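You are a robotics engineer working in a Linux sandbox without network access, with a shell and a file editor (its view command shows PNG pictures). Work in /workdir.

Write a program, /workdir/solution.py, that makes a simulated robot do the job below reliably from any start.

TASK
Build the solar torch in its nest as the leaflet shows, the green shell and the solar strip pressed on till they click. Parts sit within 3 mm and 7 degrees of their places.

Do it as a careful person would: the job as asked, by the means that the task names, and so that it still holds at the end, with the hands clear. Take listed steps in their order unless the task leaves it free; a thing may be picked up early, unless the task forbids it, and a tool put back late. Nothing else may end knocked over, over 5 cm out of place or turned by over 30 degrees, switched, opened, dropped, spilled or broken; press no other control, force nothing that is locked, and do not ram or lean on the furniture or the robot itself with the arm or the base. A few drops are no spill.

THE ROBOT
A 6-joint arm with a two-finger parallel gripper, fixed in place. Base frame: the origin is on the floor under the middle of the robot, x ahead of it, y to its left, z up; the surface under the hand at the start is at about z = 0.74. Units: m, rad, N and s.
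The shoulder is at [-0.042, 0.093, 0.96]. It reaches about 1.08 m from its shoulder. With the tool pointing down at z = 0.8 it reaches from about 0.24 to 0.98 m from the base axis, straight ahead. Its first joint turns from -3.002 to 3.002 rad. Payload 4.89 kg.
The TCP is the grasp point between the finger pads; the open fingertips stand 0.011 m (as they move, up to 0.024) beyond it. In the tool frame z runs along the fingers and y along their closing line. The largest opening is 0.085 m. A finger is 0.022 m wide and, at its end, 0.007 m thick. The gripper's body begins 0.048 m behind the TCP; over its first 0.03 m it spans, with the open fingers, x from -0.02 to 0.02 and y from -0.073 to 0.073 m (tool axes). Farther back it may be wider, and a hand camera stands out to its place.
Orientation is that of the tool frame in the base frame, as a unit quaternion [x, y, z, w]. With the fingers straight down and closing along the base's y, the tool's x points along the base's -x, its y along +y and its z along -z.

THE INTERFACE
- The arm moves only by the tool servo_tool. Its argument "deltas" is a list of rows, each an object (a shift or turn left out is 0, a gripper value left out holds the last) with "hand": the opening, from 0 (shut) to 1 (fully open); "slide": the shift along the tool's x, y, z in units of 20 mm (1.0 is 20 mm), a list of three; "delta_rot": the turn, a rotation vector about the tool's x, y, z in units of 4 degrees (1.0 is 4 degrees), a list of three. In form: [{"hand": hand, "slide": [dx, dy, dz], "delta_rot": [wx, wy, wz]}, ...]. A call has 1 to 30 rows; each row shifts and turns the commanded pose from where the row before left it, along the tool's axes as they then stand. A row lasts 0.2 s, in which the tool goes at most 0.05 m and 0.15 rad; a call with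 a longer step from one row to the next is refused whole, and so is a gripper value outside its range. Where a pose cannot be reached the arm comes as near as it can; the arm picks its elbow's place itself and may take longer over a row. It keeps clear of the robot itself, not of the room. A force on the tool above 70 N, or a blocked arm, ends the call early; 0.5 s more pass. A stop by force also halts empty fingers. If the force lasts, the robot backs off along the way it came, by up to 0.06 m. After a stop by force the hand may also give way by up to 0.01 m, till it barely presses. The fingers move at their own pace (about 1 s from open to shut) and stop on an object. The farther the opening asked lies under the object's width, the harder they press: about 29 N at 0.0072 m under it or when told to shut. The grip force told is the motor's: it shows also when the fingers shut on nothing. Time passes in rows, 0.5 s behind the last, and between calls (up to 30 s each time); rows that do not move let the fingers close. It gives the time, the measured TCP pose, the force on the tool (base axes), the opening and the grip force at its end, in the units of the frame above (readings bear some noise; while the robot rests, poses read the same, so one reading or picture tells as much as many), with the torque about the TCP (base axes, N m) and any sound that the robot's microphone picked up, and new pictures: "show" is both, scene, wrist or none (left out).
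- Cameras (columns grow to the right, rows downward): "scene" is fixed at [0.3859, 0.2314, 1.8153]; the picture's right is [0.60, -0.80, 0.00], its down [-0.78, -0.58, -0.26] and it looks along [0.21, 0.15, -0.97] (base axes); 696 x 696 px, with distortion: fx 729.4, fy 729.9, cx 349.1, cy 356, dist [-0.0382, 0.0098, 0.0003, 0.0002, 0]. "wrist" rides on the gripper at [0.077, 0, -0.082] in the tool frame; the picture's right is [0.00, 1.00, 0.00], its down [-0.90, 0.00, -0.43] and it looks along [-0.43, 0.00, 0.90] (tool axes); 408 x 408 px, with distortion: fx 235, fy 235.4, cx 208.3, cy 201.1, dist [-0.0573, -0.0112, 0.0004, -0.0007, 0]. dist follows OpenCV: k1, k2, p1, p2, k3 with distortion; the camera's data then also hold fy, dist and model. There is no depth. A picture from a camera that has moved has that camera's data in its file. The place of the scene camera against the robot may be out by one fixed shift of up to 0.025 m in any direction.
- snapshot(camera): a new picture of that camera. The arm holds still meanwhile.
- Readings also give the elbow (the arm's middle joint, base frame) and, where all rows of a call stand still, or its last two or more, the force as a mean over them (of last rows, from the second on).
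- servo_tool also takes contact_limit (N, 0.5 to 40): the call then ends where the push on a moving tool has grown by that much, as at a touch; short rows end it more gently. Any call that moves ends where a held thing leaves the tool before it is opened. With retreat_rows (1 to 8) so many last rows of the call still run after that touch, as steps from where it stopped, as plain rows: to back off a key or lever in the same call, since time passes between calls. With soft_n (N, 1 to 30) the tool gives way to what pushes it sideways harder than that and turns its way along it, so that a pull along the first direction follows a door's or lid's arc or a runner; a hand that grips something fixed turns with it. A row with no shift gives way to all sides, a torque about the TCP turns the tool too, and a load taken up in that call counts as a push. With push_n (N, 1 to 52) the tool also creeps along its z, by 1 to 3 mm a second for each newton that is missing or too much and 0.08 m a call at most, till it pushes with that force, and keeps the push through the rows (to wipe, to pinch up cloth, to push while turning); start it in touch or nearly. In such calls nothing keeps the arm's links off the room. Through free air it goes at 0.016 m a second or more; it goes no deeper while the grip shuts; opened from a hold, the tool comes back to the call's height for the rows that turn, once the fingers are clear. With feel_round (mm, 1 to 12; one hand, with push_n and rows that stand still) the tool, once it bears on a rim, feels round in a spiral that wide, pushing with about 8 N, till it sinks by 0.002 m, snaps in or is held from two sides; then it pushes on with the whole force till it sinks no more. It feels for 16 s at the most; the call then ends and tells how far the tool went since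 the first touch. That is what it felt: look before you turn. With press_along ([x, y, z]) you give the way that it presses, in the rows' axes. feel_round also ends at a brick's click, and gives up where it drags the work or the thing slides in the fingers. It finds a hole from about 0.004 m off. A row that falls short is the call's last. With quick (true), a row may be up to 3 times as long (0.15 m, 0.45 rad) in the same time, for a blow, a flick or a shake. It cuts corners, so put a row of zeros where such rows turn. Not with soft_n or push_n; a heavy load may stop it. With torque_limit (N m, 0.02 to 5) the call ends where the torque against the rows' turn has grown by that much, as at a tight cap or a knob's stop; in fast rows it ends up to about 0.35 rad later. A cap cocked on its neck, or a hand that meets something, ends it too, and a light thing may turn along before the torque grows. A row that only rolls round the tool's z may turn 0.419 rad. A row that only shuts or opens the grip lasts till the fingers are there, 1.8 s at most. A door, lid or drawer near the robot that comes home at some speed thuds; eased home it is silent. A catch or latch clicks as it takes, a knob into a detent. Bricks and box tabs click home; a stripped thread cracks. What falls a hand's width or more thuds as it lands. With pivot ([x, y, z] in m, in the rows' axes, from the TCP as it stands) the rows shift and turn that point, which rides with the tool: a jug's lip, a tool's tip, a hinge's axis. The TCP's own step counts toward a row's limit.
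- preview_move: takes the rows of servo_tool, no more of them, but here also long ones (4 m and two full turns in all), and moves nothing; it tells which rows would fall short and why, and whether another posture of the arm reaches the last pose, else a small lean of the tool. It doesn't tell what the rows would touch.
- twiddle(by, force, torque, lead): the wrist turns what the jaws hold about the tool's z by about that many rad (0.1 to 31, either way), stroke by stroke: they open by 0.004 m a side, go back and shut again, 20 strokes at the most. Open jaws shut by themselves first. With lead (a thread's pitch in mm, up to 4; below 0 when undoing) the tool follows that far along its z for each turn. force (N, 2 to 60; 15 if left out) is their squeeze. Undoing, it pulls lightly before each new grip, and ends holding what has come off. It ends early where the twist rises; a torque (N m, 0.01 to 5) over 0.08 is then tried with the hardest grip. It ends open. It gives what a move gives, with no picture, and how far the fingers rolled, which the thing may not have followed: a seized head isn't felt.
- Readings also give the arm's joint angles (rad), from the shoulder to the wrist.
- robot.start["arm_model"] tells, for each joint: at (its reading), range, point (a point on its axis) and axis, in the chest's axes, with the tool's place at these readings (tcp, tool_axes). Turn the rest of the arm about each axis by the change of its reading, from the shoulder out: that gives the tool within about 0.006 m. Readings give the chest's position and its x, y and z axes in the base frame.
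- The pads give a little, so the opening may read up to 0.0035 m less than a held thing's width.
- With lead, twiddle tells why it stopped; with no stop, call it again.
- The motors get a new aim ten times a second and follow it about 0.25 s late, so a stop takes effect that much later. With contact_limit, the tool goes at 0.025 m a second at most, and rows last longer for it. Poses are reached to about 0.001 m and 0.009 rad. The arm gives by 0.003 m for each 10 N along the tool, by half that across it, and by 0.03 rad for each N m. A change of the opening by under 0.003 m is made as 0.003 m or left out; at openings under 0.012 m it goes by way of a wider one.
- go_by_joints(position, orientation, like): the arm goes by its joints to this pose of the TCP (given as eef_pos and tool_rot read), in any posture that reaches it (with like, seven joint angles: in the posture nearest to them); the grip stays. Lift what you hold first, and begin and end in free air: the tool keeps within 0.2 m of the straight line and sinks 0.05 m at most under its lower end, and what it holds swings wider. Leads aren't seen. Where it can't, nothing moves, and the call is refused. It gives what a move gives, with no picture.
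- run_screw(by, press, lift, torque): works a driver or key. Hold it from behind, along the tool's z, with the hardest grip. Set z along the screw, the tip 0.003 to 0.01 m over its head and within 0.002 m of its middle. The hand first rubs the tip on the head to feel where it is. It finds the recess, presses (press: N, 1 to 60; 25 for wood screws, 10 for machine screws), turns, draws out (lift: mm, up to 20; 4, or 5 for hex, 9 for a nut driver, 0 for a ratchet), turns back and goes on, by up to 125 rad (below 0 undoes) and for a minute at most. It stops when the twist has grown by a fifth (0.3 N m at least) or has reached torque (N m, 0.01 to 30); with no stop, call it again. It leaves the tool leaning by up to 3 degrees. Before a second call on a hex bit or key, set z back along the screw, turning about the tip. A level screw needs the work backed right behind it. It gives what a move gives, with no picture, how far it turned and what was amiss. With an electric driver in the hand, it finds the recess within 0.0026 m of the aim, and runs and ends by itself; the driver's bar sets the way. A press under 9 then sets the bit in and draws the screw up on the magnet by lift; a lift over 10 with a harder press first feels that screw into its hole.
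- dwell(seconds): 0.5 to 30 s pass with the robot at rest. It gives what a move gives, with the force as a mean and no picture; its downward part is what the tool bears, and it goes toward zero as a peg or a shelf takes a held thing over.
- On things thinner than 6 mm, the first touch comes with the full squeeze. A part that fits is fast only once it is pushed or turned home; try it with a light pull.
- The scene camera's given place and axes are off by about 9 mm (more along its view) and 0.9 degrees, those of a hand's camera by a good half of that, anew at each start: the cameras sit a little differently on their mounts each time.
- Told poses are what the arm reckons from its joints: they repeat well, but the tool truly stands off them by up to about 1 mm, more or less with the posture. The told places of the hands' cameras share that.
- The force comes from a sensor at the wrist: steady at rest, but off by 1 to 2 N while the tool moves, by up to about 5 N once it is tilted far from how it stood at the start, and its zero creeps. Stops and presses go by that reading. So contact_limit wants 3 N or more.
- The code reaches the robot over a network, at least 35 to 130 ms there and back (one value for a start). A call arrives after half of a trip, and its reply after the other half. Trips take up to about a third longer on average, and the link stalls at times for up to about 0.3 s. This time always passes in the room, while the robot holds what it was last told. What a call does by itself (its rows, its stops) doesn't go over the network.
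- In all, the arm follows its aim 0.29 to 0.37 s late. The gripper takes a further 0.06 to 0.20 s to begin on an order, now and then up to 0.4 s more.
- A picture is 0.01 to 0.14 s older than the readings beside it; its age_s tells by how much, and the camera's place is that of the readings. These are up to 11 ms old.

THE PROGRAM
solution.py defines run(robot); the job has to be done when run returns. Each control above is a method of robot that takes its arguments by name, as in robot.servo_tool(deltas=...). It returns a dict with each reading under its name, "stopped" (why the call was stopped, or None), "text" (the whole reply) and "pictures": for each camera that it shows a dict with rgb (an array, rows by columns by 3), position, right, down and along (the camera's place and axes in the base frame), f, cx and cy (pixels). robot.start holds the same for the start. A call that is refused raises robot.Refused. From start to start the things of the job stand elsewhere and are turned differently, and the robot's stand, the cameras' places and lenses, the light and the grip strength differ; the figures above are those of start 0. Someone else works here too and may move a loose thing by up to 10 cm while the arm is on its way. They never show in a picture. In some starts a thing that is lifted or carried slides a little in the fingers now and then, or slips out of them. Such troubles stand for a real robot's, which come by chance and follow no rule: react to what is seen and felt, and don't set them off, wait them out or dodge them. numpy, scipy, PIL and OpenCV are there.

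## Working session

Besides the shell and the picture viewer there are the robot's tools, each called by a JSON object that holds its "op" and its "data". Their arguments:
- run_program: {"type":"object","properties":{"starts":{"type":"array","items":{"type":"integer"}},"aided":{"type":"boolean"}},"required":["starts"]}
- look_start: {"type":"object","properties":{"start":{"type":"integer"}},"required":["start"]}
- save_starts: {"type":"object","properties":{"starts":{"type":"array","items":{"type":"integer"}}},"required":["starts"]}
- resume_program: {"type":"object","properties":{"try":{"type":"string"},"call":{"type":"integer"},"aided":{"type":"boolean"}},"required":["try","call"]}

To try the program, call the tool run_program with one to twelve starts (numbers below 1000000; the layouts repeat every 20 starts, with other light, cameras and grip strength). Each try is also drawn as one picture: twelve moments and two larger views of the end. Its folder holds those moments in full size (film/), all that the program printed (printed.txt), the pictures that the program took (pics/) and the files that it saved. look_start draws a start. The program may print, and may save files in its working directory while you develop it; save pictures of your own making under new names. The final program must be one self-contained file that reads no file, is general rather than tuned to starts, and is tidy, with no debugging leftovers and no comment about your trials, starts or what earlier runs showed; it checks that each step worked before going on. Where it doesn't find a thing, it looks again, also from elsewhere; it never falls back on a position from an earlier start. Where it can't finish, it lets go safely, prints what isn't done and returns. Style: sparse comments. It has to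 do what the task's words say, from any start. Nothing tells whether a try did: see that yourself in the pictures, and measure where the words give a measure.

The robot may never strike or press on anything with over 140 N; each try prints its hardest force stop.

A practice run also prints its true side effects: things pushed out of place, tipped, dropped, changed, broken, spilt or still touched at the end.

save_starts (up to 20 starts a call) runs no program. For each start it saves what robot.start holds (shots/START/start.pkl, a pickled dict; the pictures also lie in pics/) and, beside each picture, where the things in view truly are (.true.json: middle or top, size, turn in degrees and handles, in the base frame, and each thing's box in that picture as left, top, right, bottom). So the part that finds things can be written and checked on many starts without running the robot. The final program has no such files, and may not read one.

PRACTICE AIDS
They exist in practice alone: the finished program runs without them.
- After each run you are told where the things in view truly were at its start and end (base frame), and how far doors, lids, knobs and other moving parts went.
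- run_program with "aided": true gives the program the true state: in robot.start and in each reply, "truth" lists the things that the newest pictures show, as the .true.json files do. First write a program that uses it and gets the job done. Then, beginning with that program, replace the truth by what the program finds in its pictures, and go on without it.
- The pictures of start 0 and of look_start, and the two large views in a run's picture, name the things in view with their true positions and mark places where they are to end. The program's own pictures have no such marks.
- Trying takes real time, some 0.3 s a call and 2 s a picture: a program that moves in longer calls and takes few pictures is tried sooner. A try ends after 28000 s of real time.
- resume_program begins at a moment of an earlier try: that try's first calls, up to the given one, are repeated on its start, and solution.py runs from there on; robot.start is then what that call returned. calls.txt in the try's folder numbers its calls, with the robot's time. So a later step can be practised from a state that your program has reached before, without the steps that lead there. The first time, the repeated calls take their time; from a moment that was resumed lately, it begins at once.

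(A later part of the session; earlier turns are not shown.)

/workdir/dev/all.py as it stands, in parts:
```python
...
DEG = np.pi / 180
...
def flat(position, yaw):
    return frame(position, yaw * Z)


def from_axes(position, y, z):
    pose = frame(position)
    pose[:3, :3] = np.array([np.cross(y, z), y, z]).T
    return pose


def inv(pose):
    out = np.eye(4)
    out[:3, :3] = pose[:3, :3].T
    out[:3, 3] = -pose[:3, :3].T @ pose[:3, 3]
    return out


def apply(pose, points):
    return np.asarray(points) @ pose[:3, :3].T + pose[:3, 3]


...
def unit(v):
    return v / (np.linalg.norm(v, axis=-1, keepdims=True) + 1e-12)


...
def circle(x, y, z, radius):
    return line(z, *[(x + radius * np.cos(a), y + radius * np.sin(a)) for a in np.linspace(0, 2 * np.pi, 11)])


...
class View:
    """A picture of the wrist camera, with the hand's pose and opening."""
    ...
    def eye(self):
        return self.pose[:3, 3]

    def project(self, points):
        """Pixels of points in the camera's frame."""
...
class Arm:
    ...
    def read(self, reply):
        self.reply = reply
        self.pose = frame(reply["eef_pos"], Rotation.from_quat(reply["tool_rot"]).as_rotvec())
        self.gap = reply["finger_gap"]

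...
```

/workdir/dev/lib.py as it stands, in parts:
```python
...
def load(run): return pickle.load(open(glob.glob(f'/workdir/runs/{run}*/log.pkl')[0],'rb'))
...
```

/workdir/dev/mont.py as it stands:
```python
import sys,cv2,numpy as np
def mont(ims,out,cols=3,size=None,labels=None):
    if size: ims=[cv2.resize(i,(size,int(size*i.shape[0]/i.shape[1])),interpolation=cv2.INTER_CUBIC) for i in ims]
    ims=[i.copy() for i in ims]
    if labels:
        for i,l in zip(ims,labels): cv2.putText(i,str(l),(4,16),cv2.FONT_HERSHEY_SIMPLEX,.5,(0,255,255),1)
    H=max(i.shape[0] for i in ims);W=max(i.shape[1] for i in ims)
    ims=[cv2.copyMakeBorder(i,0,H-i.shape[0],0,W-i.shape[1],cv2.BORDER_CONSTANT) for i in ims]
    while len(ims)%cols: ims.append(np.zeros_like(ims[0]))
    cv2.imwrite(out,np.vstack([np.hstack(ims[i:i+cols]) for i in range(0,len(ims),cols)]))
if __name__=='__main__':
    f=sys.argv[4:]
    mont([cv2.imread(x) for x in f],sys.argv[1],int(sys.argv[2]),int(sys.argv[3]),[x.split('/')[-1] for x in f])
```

{"op": "run_program", "data": {"starts": [0,1,2,3,4,5,6,7,8,9], "aided": true}}

```text
start 0: the program ran to its end; ended at 7 s after 2 calls; force stops 0; side effects: none; picture: runs/009_start0/film.png
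truly, at the start (base frame, m): lower shell middle [0.568, 0.514, 0.75], turned -34.0 degrees; charging pin block middle [0.792, 0.212, 0.751], turned 149.0 degrees; torch battery middle [0.726, 0.336, 0.751], turned 118.0 degrees; circuit board middle [0.721, 0.454, 0.747], turned 61.0 degrees; switch block middle [0.661, 0.409, 0.75], turned -132.0 degrees; lamp cup middle [0.743, 0.173, 0.771], turned -135.0 degrees; round lens middle [0.699, 0.218, 0.771], turned -45.0 degrees; upper shell middle [0.506, 0.736, 0.754], turned 87.0 degrees; solar strip middle [0.818, 0.103, 0.76], turned -45.0 degrees
truly, at the end (base frame, m): lower shell middle [0.568, 0.514, 0.75], turned -34.0 degrees; charging pin block middle [0.792, 0.212, 0.751], turned 149.0 degrees; torch battery middle [0.726, 0.336, 0.751], turned 118.0 degrees; circuit board middle [0.721, 0.454, 0.747], turned 61.0 degrees; switch block middle [0.661, 0.409, 0.75], turned -132.0 degrees; lamp cup middle [0.743, 0.173, 0.771], turned -135.0 degrees; round lens middle [0.699, 0.218, 0.771], turned -45.0 degrees; upper shell middle [0.506, 0.736, 0.754], turned 87.0 degrees; solar strip middle [0.818, 0.103, 0.76], turned -45.0 degrees
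100 True -1.564536356172601
Traceback (most recent call last):
  File "solution.py", line 797, in run
    try: _run(SPY)
         ~~~~^^^^^
  File "solution.py", line 777, in run
    print(a.pose[:3, 3], a.view().eye, a.view().pose[:3, 2])
                         ~~~~~~^^
  File "solution.py", line 726, in view
    return View(self.reply["pictures"]["wrist"], self.pose, self.gap, self.mount)
                ~~~~~~~~~~~~~~~~~~~~~~^^^^^^^^^
KeyError: 'wrist'

start 1: the program ran to its end; ended at 8 s after 2 calls; force stops 0; side effects: none; picture: runs/009_start1/film.png
truly, at the start (base frame, m): lower shell middle [0.534, 0.526, 0.75], turned -58.0 degrees; charging pin block middle [0.756, 0.413, 0.751], turned -110.0 degrees; torch battery middle [0.724, 0.119, 0.751], turned 115.0 degrees; circuit board middle [0.827, 0.283, 0.747], turned -18.0 degrees; switch block middle [0.603, 0.304, 0.75], turned 65.0 degrees; lamp cup middle [0.814, 0.173, 0.771], turned -135.0 degrees; round lens middle [0.769, 0.218, 0.771], turned -45.0 degrees; upper shell middle [0.485, 0.351, 0.754], turned -63.0 degrees; solar strip middle [0.882, 0.105, 0.76], turned -45.0 degrees
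truly, at the end (base frame, m): lower shell middle [0.534, 0.526, 0.75], turned -58.0 degrees; charging pin block middle [0.756, 0.413, 0.751], turned -110.0 degrees; torch battery middle [0.724, 0.119, 0.751], turned 115.0 degrees; circuit board middle [0.827, 0.283, 0.747], turned -18.0 degrees; switch block middle [0.603, 0.304, 0.75], turned 65.0 degrees; lamp cup middle [0.814, 0.173, 0.771], turned -135.0 degrees; round lens middle [0.769, 0.218, 0.771], turned -45.0 degrees; upper shell middle [0.485, 0.351, 0.754], turned -63.0 degrees; solar strip middle [0.882, 0.105, 0.76], turned -45.0 degrees
100 True -1.564536356172601
Traceback (most recent call last):
  File "solution.py", line 797, in run
    try: _run(SPY)
         ~~~~^^^^^
  File "solution.py", line 777, in run
    print(a.pose[:3, 3], a.view().eye, a.view().pose[:3, 2])
                         ~~~~~~^^
  File "solution.py", line 726, in view
    return View(self.reply["pictures"]["wrist"], self.pose, self.gap, self.mount)
                ~~~~~~~~~~~~~~~~~~~~~~^^^^^^^^^
KeyError: 'wrist'

start 2: the program ran to its end; ended at 19 s after 8 calls; force stops 0; side effects: none; picture: runs/009_start2/film.png
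truly, at the start (base frame, m): lower shell middle [0.792, 0.124, 0.75], turned -97.0 degrees; charging pin block middle [0.981, -0.454, 0.751], turned 26.0 degrees; torch battery middle [0.591, -0.171, 0.751], turned 116.0 degrees; circuit board middle [0.691, -0.362, 0.747], turned 46.0 degrees; switch block middle [0.595, 0.229, 0.75], turned -175.0 degrees; lamp cup middle [0.748, -0.353, 0.771], turned 180.0 degrees; round lens middle [0.748, -0.29, 0.771], turned -90.0 degrees; upper shell middle [0.905, 0.048, 0.754], turned -100.0 degrees; solar strip middle [0.748, -0.45, 0.76], turned -90.0 degrees
truly, at the end (base frame, m): lower shell middle [0.792, 0.124, 0.75], turned -97.0 degrees; charging pin block middle [0.981, -0.454, 0.751], turned 26.0 degrees; torch battery middle [0.591, -0.171, 0.751], turned 116.0 degrees; circuit board middle [0.691, -0.362, 0.747], turned 46.0 degrees; switch block middle [0.595, 0.229, 0.75], turned -175.0 degrees; lamp cup middle [0.748, -0.353, 0.771], turned 180.0 degrees; round lens middle [0.748, -0.29, 0.771], turned -90.0 degrees; upper shell middle [0.905, 0.048, 0.754], turned -100.0 degrees; solar strip middle [0.748, -0.45, 0.76], turned -90.0 degrees
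-50 True -1.564536356172601
[ 0.5369 -0.5138  1.0696] [ 0.51024267 -0.53826362  1.1757047 ] [ 0.00367425  0.00863035 -0.99995601]
-25 True -1.564536356172601
[ 0.7094 -0.2643  1.07  ] [ 0.69514821 -0.29742913  1.17614442] [ 0.00277413  0.0068846  -0.99997245]
0 True -1.564536356172601
[0.7594 0.0341 1.0707] [ 0.76048001 -0.00179679  1.17689578] [-8.04272208e-04  5.97242517e-03 -9.99981841e-01]
25 True -1.5645363561726007
[0.6796 0.3268 1.0698] [0.69596598 0.29501769 1.17605126] [-0.00440636  0.0027428  -0.99998653]
50 True -1.5645363561726007
[0.6475 0.349  1.069 ] [0.66644992 0.31759418 1.17493331] [-0.00943552  0.00976805 -0.99990777]
75 True -1.564536356172601
[0.6259 0.3636 1.07  ] [0.64587797 0.33234339 1.17578844] [-0.01100623  0.01332809 -0.9998506 ]
100 True -1.564536356172601
[0.6172 0.3534 1.0676] [0.63763996 0.32217727 1.17331017] [-0.01393161  0.01392216 -0.99980602]

start 3: the program ran to its end; ended at 19 s after 8 calls; force stops 0; side effects: none; picture: runs/009_start3/film.png
truly, at the start (base frame, m): lower shell middle [0.474, 0.016, 0.75], turned -110.0 degrees; charging pin block middle [0.462, -0.249, 0.751], turned -111.0 degrees; torch battery middle [0.688, -0.457, 0.751], turned 161.0 degrees; circuit board middle [0.51, -0.269, 0.747], turned -7.0 degrees; switch block middle [0.747, 0.033, 0.75], turned -23.0 degrees; lamp cup middle [0.548, -0.503, 0.771], turned 180.0 degrees; round lens middle [0.548, -0.44, 0.771], turned -90.0 degrees; upper shell middle [0.637, 0.004, 0.754], turned -59.0 degrees; solar strip middle [0.548, -0.595, 0.76], turned -83.0 degrees; leaflet middle [0.869, -0.275, 0.873], turned -86.0 degrees
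truly, at the end (base frame, m): lower shell middle [0.474, 0.016, 0.75], turned -110.0 degrees; charging pin block middle [0.462, -0.249, 0.751], turned -111.0 degrees; torch battery middle [0.688, -0.457, 0.751], turned 161.0 degrees; circuit board middle [0.51, -0.269, 0.747], turned -7.0 degrees; switch block middle [0.747, 0.033, 0.75], turned -23.0 degrees; lamp cup middle [0.548, -0.503, 0.771], turned 180.0 degrees; round lens middle [0.548, -0.44, 0.771], turned -90.0 degrees; upper shell middle [0.637, 0.004, 0.754], turned -59.0 degrees; solar strip middle [0.548, -0.595, 0.76], turned -83.0 degrees
-50 True -1.564536356172601
[ 0.5372 -0.5135  1.0699] [ 0.50888554 -0.53598457  1.17535343] [ 0.01313823  0.00985344 -0.99986514]
-25 True -1.564536356172601
[ 0.7097 -0.2642  1.0698] [ 0.69402952 -0.29580975  1.17554947] [ 0.0029334   0.00761943 -0.99996667]
0 True -1.564536356172601
[0.7598 0.0353 1.0701] [ 7.59188776e-01 -3.19943096e-06  1.17584025e+00] [-0.00274144  0.00845129 -0.99996053]
25 True -1.5645363561726007
[0.7137 0.1899 1.0697] [0.72145746 0.15420229 1.17502419] [-0.0043198   0.01949878 -0.99980055]
50 True -1.5645363561726007
[0.7049 0.2025 1.0692] [0.71340086 0.16688911 1.1744962 ] [-0.00485553  0.02016024 -0.99978497]
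75 True -1.564536356172601
[0.6983 0.1933 1.0674] [0.70785566 0.15694175 1.17234978] [-0.01306292  0.02770765 -0.99953071]
100 True -1.564536356172601
[0.6622 0.1985 1.0661] [0.67275192 0.1606914  1.1704401 ] [-0.01353101  0.04390702 -0.99894399]

start 4: the program ran to its end; ended at 8 s after 2 calls; force stops 0; side effects: none; picture: runs/009_start4/film.png
truly, at the start (base frame, m): lower shell middle [0.419, 0.311, 0.75], turned -70.0 degrees; charging pin block middle [0.837, 0.241, 0.751], turned 138.0 degrees; torch battery middle [0.719, 0.371, 0.751], turned 109.0 degrees; circuit board middle [0.861, 0.166, 0.747], turned 73.0 degrees; switch block middle [0.604, 0.218, 0.75], turned -23.0 degrees; lamp cup middle [0.849, 0.067, 0.771], turned -135.0 degrees; round lens middle [0.805, 0.112, 0.771], turned -45.0 degrees; upper shell middle [0.541, 0.531, 0.754], turned -61.0 degrees; solar strip middle [0.918, -0.001, 0.76], turned -45.0 degrees
truly, at the end (base frame, m): lower shell middle [0.419, 0.311, 0.75], turned -70.0 degrees; charging pin block middle [0.837, 0.241, 0.751], turned 138.0 degrees; torch battery middle [0.719, 0.371, 0.751], turned 109.0 degrees; circuit board middle [0.861, 0.166, 0.747], turned 73.0 degrees; switch block middle [0.604, 0.218, 0.75], turned -23.0 degrees; lamp cup middle [0.849, 0.067, 0.771], turned -135.0 degrees; round lens middle [0.805, 0.112, 0.771], turned -45.0 degrees; upper shell middle [0.541, 0.531, 0.754], turned -61.0 degrees; solar strip middle [0.918, -0.001, 0.76], turned -45.0 degrees
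100 True -1.564536356172601
Traceback (most recent call last):
  File "solution.py", line 797, in run
    try: _run(SPY)
         ~~~~^^^^^
  File "solution.py", line 777, in run
    print(a.pose[:3, 3], a.view().eye, a.view().pose[:3, 2])
                         ~~~~~~^^
  File "solution.py", line 726, in view
    return View(self.reply["pictures"]["wrist"], self.pose, self.gap, self.mount)
                ~~~~~~~~~~~~~~~~~~~~~~^^^^^^^^^
KeyError: 'wrist'

start 5: the program ran to its end; ended at 25 s after 9 calls; force stops 0; side effects: none; picture: runs/009_start5/film.png
truly, at the start (base frame, m): lower shell middle [0.329, 0.386, 0.75], turned -40.0 degrees; charging pin block middle [0.616, 0.169, 0.751], turned 100.0 degrees; torch battery middle [0.813, 0.196, 0.751], turned 46.0 degrees; circuit board middle [0.685, -0.041, 0.747], turned -136.0 degrees; switch block middle [0.452, 0.379, 0.75], turned 103.0 degrees; lamp cup middle [0.743, 0.103, 0.771], turned -135.0 degrees; round lens middle [0.699, 0.147, 0.771], turned -45.0 degrees; upper shell middle [0.493, 0.519, 0.754], turned -68.0 degrees; solar strip middle [0.811, 0.038, 0.76], turned -40.0 degrees; leaflet middle [0.851, 0.412, 0.873], turned -52.0 degrees
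truly, at the end (base frame, m): lower shell middle [0.329, 0.386, 0.75], turned -40.0 degrees; charging pin block middle [0.616, 0.169, 0.751], turned 100.0 degrees; torch battery middle [0.813, 0.196, 0.751], turned 46.0 degrees; circuit board middle [0.685, -0.041, 0.747], turned -136.0 degrees; switch block middle [0.452, 0.379, 0.75], turned 103.0 degrees; lamp cup middle [0.743, 0.103, 0.771], turned -135.0 degrees; round lens middle [0.699, 0.147, 0.771], turned -45.0 degrees; upper shell middle [0.493, 0.519, 0.754], turned -68.0 degrees; solar strip middle [0.811, 0.038, 0.76], turned -40.0 degrees
-50 True -1.564536356172601
[ 0.5367 -0.5138  1.0704] [ 0.50939832 -0.53605561  1.17536417] [ 0.01197976  0.00618199 -0.99990913]
-25 True -1.564536356172601
[ 0.7094 -0.2641  1.0695] [ 0.6945907  -0.29515753  1.17473443] [ 0.00238038  0.00486667 -0.99998532]
0 True -1.564536356172601
[0.76   0.035  1.0696] [7.59824550e-01 8.51455933e-04 1.17491864e+00] [ 5.29186273e-05  2.96036230e-03 -9.99995617e-01]
25 True -1.5645363561726007
[0.6798 0.3276 1.0701] [0.69448404 0.29625025 1.17526531] [-0.00566558  0.00555306 -0.99996853]
50 True -1.5645363561726007
[0.4833 0.5582 1.0701] [0.5095287  0.53593405 1.17533523] [-0.00514208  0.0022838  -0.99998417]
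75 True -1.564536356172601
[0.2936 0.6409 1.0689] [0.32635183 0.62693207 1.17373503] [-0.01492688  0.00789761 -0.9998574 ]
100 True -1.564536356172601
[0.2838 0.6322 1.0684] [0.31676003 0.61899977 1.17326925] [-0.01386198  0.00807811 -0.99987129]

start 6: the program ran to its end; ended at 21 s after 8 calls; force stops 0; side effects: none; picture: runs/009_start6/film.png
truly, at the start (base frame, m): lower shell middle [0.493, 0.413, 0.75], turned -26.0 degrees; charging pin block middle [0.931, 0.147, 0.751], turned 132.0 degrees; torch battery middle [0.678, -0.078, 0.751], turned 45.0 degrees; circuit board middle [1.036, 0.073, 0.747], turned -54.0 degrees; switch block middle [0.533, 0.224, 0.75], turned 136.0 degrees; lamp cup middle [0.814, 0.032, 0.771], turned -135.0 degrees; round lens middle [0.769, 0.077, 0.771], turned -45.0 degrees; upper shell middle [0.787, 0.24, 0.754], turned 140.0 degrees; solar strip middle [0.885, -0.04, 0.76], turned -44.0 degrees
truly, at the end (base frame, m): lower shell middle [0.493, 0.413, 0.75], turned -26.0 degrees; charging pin block middle [0.931, 0.147, 0.751], turned 132.0 degrees; torch battery middle [0.678, -0.078, 0.751], turned 45.0 degrees; circuit board middle [1.036, 0.073, 0.747], turned -54.0 degrees; switch block middle [0.533, 0.224, 0.75], turned 136.0 degrees; lamp cup middle [0.814, 0.032, 0.771], turned -135.0 degrees; round lens middle [0.769, 0.077, 0.771], turned -45.0 degrees; upper shell middle [0.787, 0.24, 0.754], turned 140.0 degrees; solar strip middle [0.885, -0.04, 0.76], turned -44.0 degrees
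-50 True -1.564536356172601
[ 0.5357 -0.5134  1.0697] [ 0.50816966 -0.53699361  1.17599912] [ 1.07286900e-02  5.66052850e-04 -9.99942286e-01]
-25 True -1.564536356172601
[ 0.7091 -0.2639  1.0694] [ 0.69438958 -0.29717155  1.17565765] [ 0.00752079  0.00718849 -0.99994588]
0 True -1.564536356172601
[0.7599 0.0351 1.0705] [ 0.76095625 -0.00140949  1.17670745] [-0.00112046  0.01094229 -0.9999395 ]
25 True -1.5645363561726007
[0.6807 0.3276 1.0708] [0.69666703 0.29495137 1.17706948] [-0.00226057  0.00921684 -0.99995497]
50 True -1.5645363561726007
[0.4824 0.5585 1.0693] [0.51028872 0.53607587 1.17575871] [-7.49081983e-04  5.51848410e-03 -9.99984492e-01]
75 True -1.564536356172601
[0.3948 0.5937 1.0696] [0.42685414 0.57535324 1.17566606] [-0.01385936  0.00562837 -0.99988811]
100 True -1.564536356172601
[0.3859 0.586  1.0686] [0.41887776 0.56821928 1.17447914] [-0.01912513  0.00637604 -0.99979677]

start 7: the program ran to its end; ended at 24 s after 9 calls; force stops 0; side effects: none; picture: runs/009_start7/film.png
truly, at the start (base frame, m): lower shell middle [0.105, 0.532, 0.75], turned -19.0 degrees; charging pin block middle [0.498, 0.431, 0.751], turned 134.0 degrees; torch battery middle [0.538, 0.7, 0.751], turned 104.0 degrees; circuit board middle [0.432, 0.72, 0.747], turned -179.0 degrees; switch block middle [0.157, 0.649, 0.75], turned 139.0 degrees; lamp cup middle [0.503, 0.548, 0.771], turned -90.0 degrees; round lens middle [0.44, 0.548, 0.771], turned 0.0 degrees; solar strip middle [0.6, 0.548, 0.76], turned 0.0 degrees; leaflet middle [0.236, 0.885, 0.873], turned 0.0 degrees
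truly, at the end (base frame, m): lower shell middle [0.105, 0.532, 0.75], turned -19.0 degrees; charging pin block middle [0.498, 0.431, 0.751], turned 134.0 degrees; torch battery middle [0.538, 0.7, 0.751], turned 104.0 degrees; circuit board middle [0.432, 0.72, 0.747], turned -179.0 degrees; switch block middle [0.157, 0.649, 0.75], turned 139.0 degrees; lamp cup middle [0.503, 0.548, 0.771], turned -90.0 degrees; round lens middle [0.44, 0.548, 0.771], turned 0.0 degrees; upper shell middle [-0.101, 0.62, 0.754], turned -87.0 degrees; solar strip middle [0.6, 0.548, 0.76], turned 0.0 degrees
100 True -1.564536356172601
[-0.096   0.6836  1.0698] [-0.06074319  0.68929341  1.17606454] [-0.00447677 -0.00101392 -0.99998947]
75 True -1.564536356172601
[0.2075 0.6852 1.0701] [0.24278286 0.67562139 1.17607632] [-0.01255371  0.00170016 -0.99991975]
50 True -1.5645363561726007
[0.4829 0.5581 1.0702] [0.51030002 0.53413536 1.17623087] [-0.00652943  0.00935341 -0.99993494]
25 True -1.5645363561726007
[0.6798 0.3274 1.0698] [0.69420644 0.294308   1.17593663] [ 0.0010691   0.00938398 -0.9999554 ]
0 True -1.564536356172601
[0.7599 0.0347 1.0704] [ 0.7589762  -0.00139781  1.1765306 ] [ 0.0052142   0.00821752 -0.99995264]
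-25 True -1.564536356172601
[ 0.7088 -0.2643  1.07  ] [ 0.6927632  -0.29702021  1.17601801] [ 0.00800231  0.00880782 -0.99992919]
-50 True -1.564536356172601
[ 0.5372 -0.5136  1.0703] [ 0.50909397 -0.53602328  1.17648313] [ 8.08294547e-03  9.02114055e-04 -9.99966926e-01]

start 8: the program ran to its end; ended at 21 s after 8 calls; force stops 0; side effects: none; picture: runs/009_start8/film.png
truly, at the start (base frame, m): lower shell middle [0.453, 0.362, 0.75], turned -69.0 degrees; charging pin block middle [0.649, 0.409, 0.751], turned -91.0 degrees; torch battery middle [0.996, 0.231, 0.751], turned 6.0 degrees; circuit board middle [0.943, -0.056, 0.747], turned 124.0 degrees; switch block middle [0.727, 0.168, 0.75], turned 10.0 degrees; lamp cup middle [0.779, 0.067, 0.771], turned -135.0 degrees; round lens middle [0.734, 0.112, 0.771], turned -45.0 degrees; upper shell middle [0.52, 0.478, 0.754], turned -36.0 degrees; solar strip middle [0.847, -0.001, 0.76], turned -45.0 degrees
truly, at the end (base frame, m): lower shell middle [0.453, 0.362, 0.75], turned -69.0 degrees; charging pin block middle [0.649, 0.409, 0.751], turned -91.0 degrees; torch battery middle [0.996, 0.231, 0.751], turned 6.0 degrees; circuit board middle [0.943, -0.056, 0.747], turned 124.0 degrees; switch block middle [0.727, 0.168, 0.75], turned 10.0 degrees; lamp cup middle [0.779, 0.067, 0.771], turned -135.0 degrees; round lens middle [0.734, 0.112, 0.771], turned -45.0 degrees; upper shell middle [0.52, 0.478, 0.754], turned -36.0 degrees; solar strip middle [0.847, -0.001, 0.76], turned -45.0 degrees
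-50 True -1.564536356172601
[ 0.5367 -0.5135  1.0693] [ 0.50969757 -0.53768841  1.17501575] [ 0.0098146   0.00960075 -0.99990575]
-25 True -1.564536356172601
[ 0.7101 -0.2643  1.0695] [ 0.69575206 -0.29682218  1.17545506] [ 0.00411718  0.00589248 -0.99997416]
0 True -1.564536356172601
[0.7599 0.0349 1.0692] [ 7.61070873e-01 -4.85536506e-04  1.17520247e+00] [-0.00255749  0.00564079 -0.99998082]
25 True -1.5645363561726007
[0.6793 0.3276 1.07  ] [0.69542718 0.29589803 1.17594776] [-0.0043704   0.00591923 -0.99997293]
50 True -1.5645363561726007
[0.4835 0.5586 1.0698] [0.51183115 0.53660099 1.17564621] [-0.01045325  0.00304307 -0.99994073]
75 True -1.564536356172601
[0.3461 0.6172 1.0702] [0.37863103 0.60116508 1.17591019] [-0.01107544  0.00893374 -0.99989876]
100 True -1.564536356172601
[0.3355 0.6097 1.0688] [0.36922854 0.59435837 1.17423742] [-0.01860033  0.01058515 -0.99977096]

start 9: the program ran to its end; ended at 20 s after 8 calls; force stops 0; side effects: none; picture: runs/009_start9/film.png
truly, at the start (base frame, m): lower shell middle [0.449, 0.372, 0.75], turned -56.0 degrees; charging pin block middle [0.81, 0.24, 0.751], turned 105.0 degrees; torch battery middle [0.614, -0.073, 0.751], turned -107.0 degrees; circuit board middle [0.55, 0.152, 0.747], turned -55.0 degrees; switch block middle [0.689, 0.424, 0.75], turned 170.0 degrees; lamp cup middle [0.743, 0.103, 0.771], turned -135.0 degrees; round lens middle [0.699, 0.147, 0.771], turned -45.0 degrees; upper shell middle [0.396, 0.646, 0.754], turned -72.0 degrees; solar strip middle [0.808, 0.03, 0.76], turned -45.0 degrees
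truly, at the end (base frame, m): lower shell middle [0.449, 0.372, 0.75], turned -56.0 degrees; charging pin block middle [0.81, 0.24, 0.751], turned 105.0 degrees; torch battery middle [0.614, -0.073, 0.751], turned -107.0 degrees; circuit board middle [0.55, 0.152, 0.747], turned -55.0 degrees; switch block middle [0.689, 0.424, 0.75], turned 170.0 degrees; lamp cup middle [0.743, 0.103, 0.771], turned -135.0 degrees; round lens middle [0.699, 0.147, 0.771], turned -45.0 degrees; upper shell middle [0.396, 0.646, 0.754], turned -72.0 degrees; solar strip middle [0.808, 0.03, 0.76], turned -45.0 degrees
-50 True -1.564536356172601
[ 0.5364 -0.5135  1.0692] [ 0.50985394 -0.53679133  1.17508116] [ 0.00513108  0.00571571 -0.9999705 ]
-25 True -1.564536356172601
[ 0.7096 -0.2639  1.0697] [ 0.69561335 -0.2958238   1.17573417] [-0.00179444  0.00436946 -0.99998884]
0 True -1.564536356172601
[0.7604 0.0355 1.07  ] [7.61135396e-01 2.28458138e-04 1.17589324e+00] [-0.00147867  0.00725673 -0.99997258]
25 True -1.5645363561726007
[0.679  0.3274 1.0702] [0.69393199 0.29541549 1.17608686] [ 8.49694303e-04  8.66734298e-03 -9.99962077e-01]
50 True -1.5645363561726007
[0.483  0.5586 1.0695] [0.51007013 0.53629873 1.1754616 ] [-0.0030142   0.00474654 -0.99998419]
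75 True -1.564536356172601
[0.2954 0.6414 1.0698] [0.32885003 0.6283087  1.1754774 ] [-0.0126188   0.00437709 -0.9999108 ]
100 True -1.564536356172601
[0.2774 0.6408 1.0687] [0.31149355 0.62834293 1.17424834] [-0.01552202  0.0068244  -0.99985624]
```

```bash
cd /workdir; python3 -c "
exec(open('dev/lib.py').read())
for s in (0,2,3,9):
    L=pickle.load(open(f'runs/009_start{s}/log.pkl','rb'))
    for n,kw,r in L: print(s,n,len(kw.get('deltas',[])),r['eef_pos'],r['joint angles'],r['elbow'],r['ft_force'],r['stopped'])
print(L[-1][2]['text'])
"
```

```text
0 start 0 [0.2652, 0.4223, 1.0567] [0.829, -0.077, 0.0, 1.868, 1.791, 1.573, 0.827] [0.0331, -0.019, 1.3841] [0.0, 0.0, 0.0] None
0 servo_tool 1 [0.265, 0.422, 1.0701] [0.829, -0.084, 0.0, 1.838, 1.754, 1.573, 0.827] [0.0311, -0.0221, 1.3831] [0.5, 0.3, -0.6] None
0 servo_tool 30 [0.2034, 0.6591, 1.0703] [1.295, 0.443, 0.0, 1.26, 1.714, 1.96, -1.304] [0.1031, 0.177, 1.3442] [0.4, -0.1, 0.1] stopped in row 26: the arm was blocked; the commanded pose is now the measured one
2 start 0 [0.5503, -0.1092, 1.0911] [-0.49, -0.012, 0.0, 1.716, 1.705, 1.569, -0.492] [0.0589, 0.0091, 1.385] [0.0, 0.0, 0.0] None
2 servo_tool 1 [0.5505, -0.1093, 1.0707] [-0.49, -0.003, 0.0, 1.759, 1.758, 1.569, -0.492] [0.0621, 0.007, 1.3852] [0.4, -0.2, 0.4] None
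2 servo_tool 20 [0.5369, -0.5138, 1.0696] [-0.867, 0.52, 0.0, 1.15, 1.667, 2.007, -1.569] [0.2021, -0.1573, 1.3289] [0.9, 0.7, -1.6] None
2 servo_tool 9 [0.7094, -0.2643, 1.07] [-0.433, 0.52, 0.0, 1.15, 1.667, 2.009, -1.564] [0.2551, -0.082, 1.329] [0.4, 0.5, -0.7] None
2 servo_tool 9 [0.7594, 0.0341, 1.0707] [0.005, 0.518, 0.0, 1.152, 1.667, 2.011, -1.562] [0.271, 0.008, 1.329] [0.1, 0.3, -0.5] None
2 servo_tool 9 [0.6796, 0.3268, 1.0698] [0.442, 0.52, 0.0, 1.154, 1.669, 2.011, -1.566] [0.2481, 0.0961, 1.3289] [-0.2, 0.5, -0.2] None
2 servo_tool 9 [0.6475, 0.349, 1.069] [0.489, 0.471, 0.0, 1.229, 1.705, 2.004, -1.585] [0.227, 0.097, 1.3391] [-0.4, 1.2, 0.3] stopped in row 4: the arm was blocked; the commanded pose is now the measured one
2 servo_tool 15 [0.6259, 0.3636, 1.07] [0.522, 0.445, 0.0, 1.264, 1.712, 2.0, -1.581] [0.215, 0.097, 1.3441] [-0.4, 0.6, -0.3] stopped in row 3: the arm was blocked; the commanded pose is now the measured one
2 servo_tool 21 [0.6172, 0.3534, 1.0676] [0.513, 0.412, 0.0, 1.318, 1.738, 1.995, -1.597] [0.205, 0.0899, 1.3502] [-0.3, 0.4, 0.2] stopped in row 2: the arm was blocked; the commanded pose is now the measured one
3 start 0 [0.5878, -0.0823, 1.0848] [-0.408, 0.068, 0.0, 1.649, 1.717, 1.571, -0.408] [0.0899, -0.0051, 1.3839] [0.0, 0.0, 0.0] None
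3 servo_tool 1 [0.5878, -0.0818, 1.0697] [-0.408, 0.075, 0.0, 1.681, 1.756, 1.571, -0.407] [0.092, -0.006, 1.384] [0.0, -0.4, 0.5] None
3 servo_tool 23 [0.5372, -0.5135, 1.0699] [-0.869, 0.517, 0.0, 1.155, 1.674, 2.002, -1.566] [0.2011, -0.1559, 1.33] [0.7, -0.4, -0.1] None
3 servo_tool 9 [0.7097, -0.2642, 1.0698] [-0.431, 0.52, 0.0, 1.152, 1.67, 2.009, -1.564] [0.2551, -0.0821, 1.3291] [0.4, -1.5, -0.4] None
3 servo_tool 9 [0.7598, 0.0353, 1.0701] [0.005, 0.518, 0.0, 1.152, 1.667, 2.009, -1.564] [0.2708, 0.0079, 1.3291] [0.8, -1.5, -0.7] None
3 servo_tool 9 [0.7137, 0.1899, 1.0697] [0.234, 0.464, 0.0, 1.236, 1.703, 1.998, -1.578] [0.2429, 0.0509, 1.3399] [0.4, -0.9, -0.5] stopped in row 7: the arm was blocked (hand on something outside); the commanded pose is now the measured one
3 servo_tool 12 [0.7049, 0.2025, 1.0692] [0.255, 0.452, 0.0, 1.255, 1.71, 1.997, -1.578] [0.2379, 0.054, 1.3421] [0.8, -1.3, -0.7] stopped in row 3: the arm was blocked; the commanded pose is now the measured one
3 servo_tool 19 [0.6983, 0.1933, 1.0674] [0.239, 0.429, 0.0, 1.292, 1.728, 1.986, -1.599] [0.23, 0.049, 1.347] [0.6, -0.8, -0.7] stopped in row 3: the arm was blocked; the commanded pose is now the measured one
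3 servo_tool 25 [0.6622, 0.1985, 1.0661] [0.255, 0.346, 0.0, 1.41, 1.773, 1.97, -1.613] [0.1971, 0.0429, 1.36] [0.4, -0.8, -0.5] stopped in row 3: the arm was blocked (hand on something outside); the commanded pose is now the measured one
9 start 0 [0.5007, -0.0142, 0.9994] [-0.34, -0.108, 0.0, 2.047, 1.941, 1.571, -0.34] [0.019, 0.0219, 1.3832] [0.0, 0.0, 0.0] None
9 servo_tool 2 [0.5005, -0.0138, 1.0702] [-0.34, -0.159, 0.0, 1.902, 1.747, 1.571, -0.34] [-0.001, 0.0289, 1.38] [-1.1, 0.5, 0.5] None
9 servo_tool 24 [0.5364, -0.5135, 1.0692] [-0.867, 0.518, 0.0, 1.155, 1.67, 2.007, -1.566] [0.2018, -0.1561, 1.329] [-3.9, 0.7, 0.5] None
9 servo_tool 9 [0.7096, -0.2639, 1.0697] [-0.429, 0.522, 0.0, 1.148, 1.663, 2.012, -1.559] [0.256, -0.0822, 1.3281] [-2.3, -0.1, 0.1] None
9 servo_tool 9 [0.7604, 0.0355, 1.07] [0.005, 0.52, 0.0, 1.15, 1.667, 2.009, -1.564] [0.2711, 0.0078, 1.329] [-1.2, 0.1, 0.7] None
9 servo_tool 9 [0.679, 0.3274, 1.0702] [0.442, 0.515, 0.0, 1.159, 1.676, 2.007, -1.562] [0.2459, 0.096, 1.33] [0.7, -1.0, 0.2] None
9 servo_tool 9 [0.483, 0.5586, 1.0695] [0.878, 0.518, 0.0, 1.155, 1.672, 2.011, -1.562] [0.189, 0.167, 1.3292] [1.7, -1.1, 0.1] None
9 servo_tool 9 [0.2954, 0.6414, 1.0698] [1.171, 0.471, 0.0, 1.227, 1.702, 2.004, -1.581] [0.1289, 0.1798, 1.3391] [2.5, -0.3, 0.3] stopped in row 8: the arm was blocked (hand on something outside); the commanded pose is now the measured one
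9 servo_tool 11 [0.2774, 0.6408, 1.0687] [1.196, 0.456, 0.0, 1.253, 1.712, 2.0, -1.583] [0.122, 0.1761, 1.342] [2.7, -0.9, 0.1] stopped in row 3: the arm was blocked (hand on something outside); the commanded pose is now the measured one
time: 20.4
eef_pos: [0.2774, 0.6408, 1.0687]
tool_rot: [0.961, -0.177, 0.209, 0.038]
ft_force: [2.7, -0.9, 0.1]
moment: [0.14, 0.39, -0.01]
finger_gap: 0.0852
finger_force: 0.1
joint angles: [1.196, 0.456, 0.0, 1.253, 1.712, 2.0, -1.583]
elbow: [0.122, 0.1761, 1.342]
joints allow a turn about the tool's z of: [4.538, -1.396]
the wrist leant on something, up to 50 N
chest position: [0.0005, -0.0002, 0.96]
chest axes: [[1.0, 0.0001, -0.0005], [-0.0001, 1.0, 0.0002], [0.0005, -0.0002, 1.0]]
hardest press of base, trunk or arm so far: 89 N
stops so far: 2
stopped in row 3: the arm was blocked (hand on something outside); the commanded pose is now the measured one
```

View /workdir/runs/009_start3/film.png

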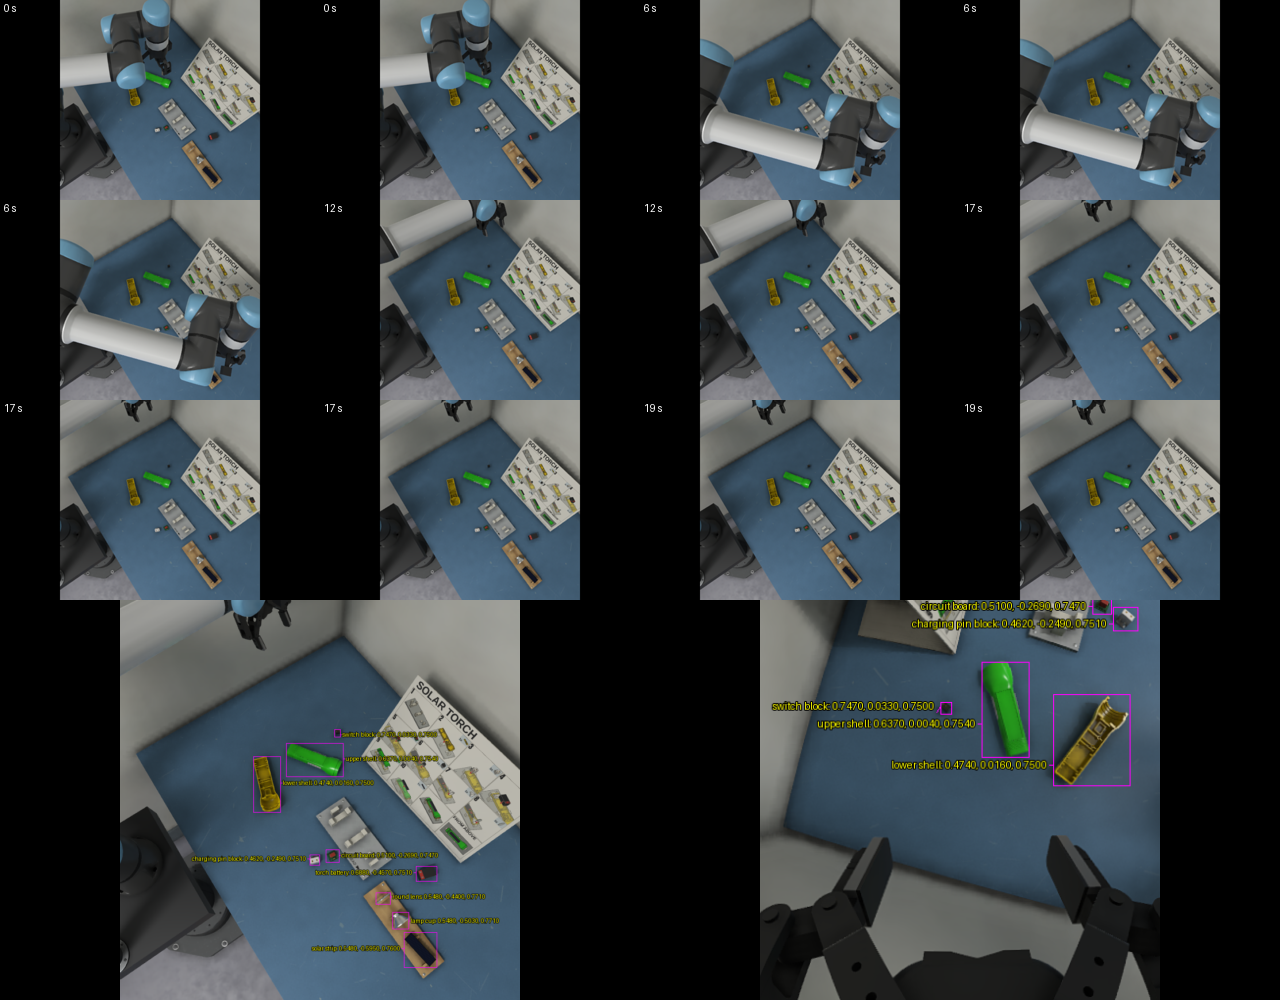

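```bash
cd /workdir; cat > dev/t_table.py <<'EOF'
exec(open('/workdir/dev/lib.py').read())
T=pickle.load(open('dev/truth.pkl','rb'))
ims=[]
for s in range(20):
    S=pickle.load(open(f'shots/{s}/start.pkl','rb'))
    t=T[s]
    yaw=(t['round lens']['yaw'])*DEG
    c=np.array(t['round lens']['centre']); 
    F=flat((c[0],c[1],.74),yaw)
    p=S['pictures']['scene']
    cam=from_axes(p['position'],unit(np.array(p['down'])),unit(np.array(p['along'])))
    v=View(p,cam,0.085,np.eye(4))
    xs=np.arange(-1.0,.7,.005); ys=np.arange(.7,-.6,-.005)
    G=np.stack(np.meshgrid(xs,ys),-1).reshape(-1,2); G=np.c_[G,np.zeros(len(G))]
    px=v.project(apply(inv(cam)@F,G)).reshape(len(ys),len(xs),2).astype(np.float32)
    im=cv2.remap(p['rgb'][...,::-1],px[...,0],px[...,1],cv2.INTER_LINEAR)
    def mark(q,col):
        q=apply(inv(F),q); cv2.circle(im,(int((q[0]+1)/.005),int((.7-q[1])/.005)),4,col,-1); return q
    a=mark(S['eef_pos'],(0,0,255)); b=mark([.06,0,.74],(255,0,255)); cc=mark(p['position'],(0,255,255))
    print(s,round(yaw/DEG),'tcp',a[:2],'base',b[:2],'cam',cc,'F',c)
    ims.append(im)
mont(ims,'pics/tables.png',5,300,list(range(20)))
EOF
python3 dev/t_table.py
```

```text
0 -45 tcp [-0.45 -0.16] base [-0.3  -0.61] cam [-0.23 -0.21  1.08] F [0.7  0.22 0.77]
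1 -45 tcp [-0.36 -0.19] base [-0.35 -0.66] cam [-0.26 -0.23  0.98] F [0.77 0.22 0.77]
2 -90 tcp [-0.18 -0.2 ] base [-0.29 -0.69] cam [ 0.01 -0.46  1.36] F [ 0.75 -0.29  0.77]
3 -90 tcp [-0.36  0.04] base [-0.44 -0.49] cam [-0.02 -0.2   1.01] F [ 0.55 -0.44  0.77]
4 -45 tcp [-0.31 -0.18] base [-0.45 -0.61] cam [-0.02 -0.29  1.04] F [0.81 0.11 0.77]
5 -45 tcp [-0.12 -0.07] base [-0.35 -0.56] cam [-0.19 -0.21  1.03] F [0.7  0.15 0.77]
6 -45 tcp [-0.11 -0.31] base [-0.45 -0.56] cam [ 0.11 -0.26  1.03] F [0.77 0.08 0.77]
7 0 tcp [-0.21 -0.05] base [-0.38 -0.55] cam [ 0.16 -0.32  1.31] F [0.44 0.55 0.77]
8 -45 tcp [ 0.1  -0.29] base [-0.4  -0.56] cam [ 0.46 -0.4   1.17] F [0.73 0.11 0.77]
9 -45 tcp [-0.03 -0.25] base [-0.35 -0.56] cam [-0.01 -0.31  1.11] F [0.7  0.15 0.77]
10 -45 tcp [ 0.12 -0.45] base [-0.45 -0.56] cam [ 0.08 -0.3   1.02] F [0.77 0.08 0.77]
11 -45 tcp [-0.05 -0.15] base [-0.35 -0.61] cam [ 0.05 -0.45  1.38] F [0.73 0.18 0.77]
12 -45 tcp [-0.23 -0.04] base [-0.35 -0.56] cam [ 0.01 -0.53  1.38] F [0.7  0.15 0.77]
13 0 tcp [-0.26  0.12] base [-0.33 -0.5 ] cam [ 0.86 -0.4   0.84] F [0.39 0.5  0.77]
14 0 tcp [ 0.07 -0.17] base [-0.38 -0.55] cam [-0.1  -0.23  1.03] F [0.44 0.55 0.77]
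15 -90 tcp [-0.4   0.01] base [-0.49 -0.49] cam [-0.07 -0.24  1.03] F [ 0.55 -0.49  0.77]
16 -45 tcp [-0.3  -0.01] base [-0.45 -0.56] cam [ 0.41 -0.39  0.73] F [0.77 0.08 0.77]
17 -45 tcp [ 0.06 -0.19] base [-0.35 -0.56] cam [-0.3  -0.23  1.01] F [0.7  0.15 0.77]
18 0 tcp [-0.5  -0.09] base [-0.43 -0.55] cam [ 0.53 -0.71  1.01] F [0.49 0.55 0.77]
19 -90 tcp [-0.24 -0.01] base [-0.39 -0.49] cam [ 0.43 -0.5   0.6 ] F [ 0.55 -0.39  0.77]
```

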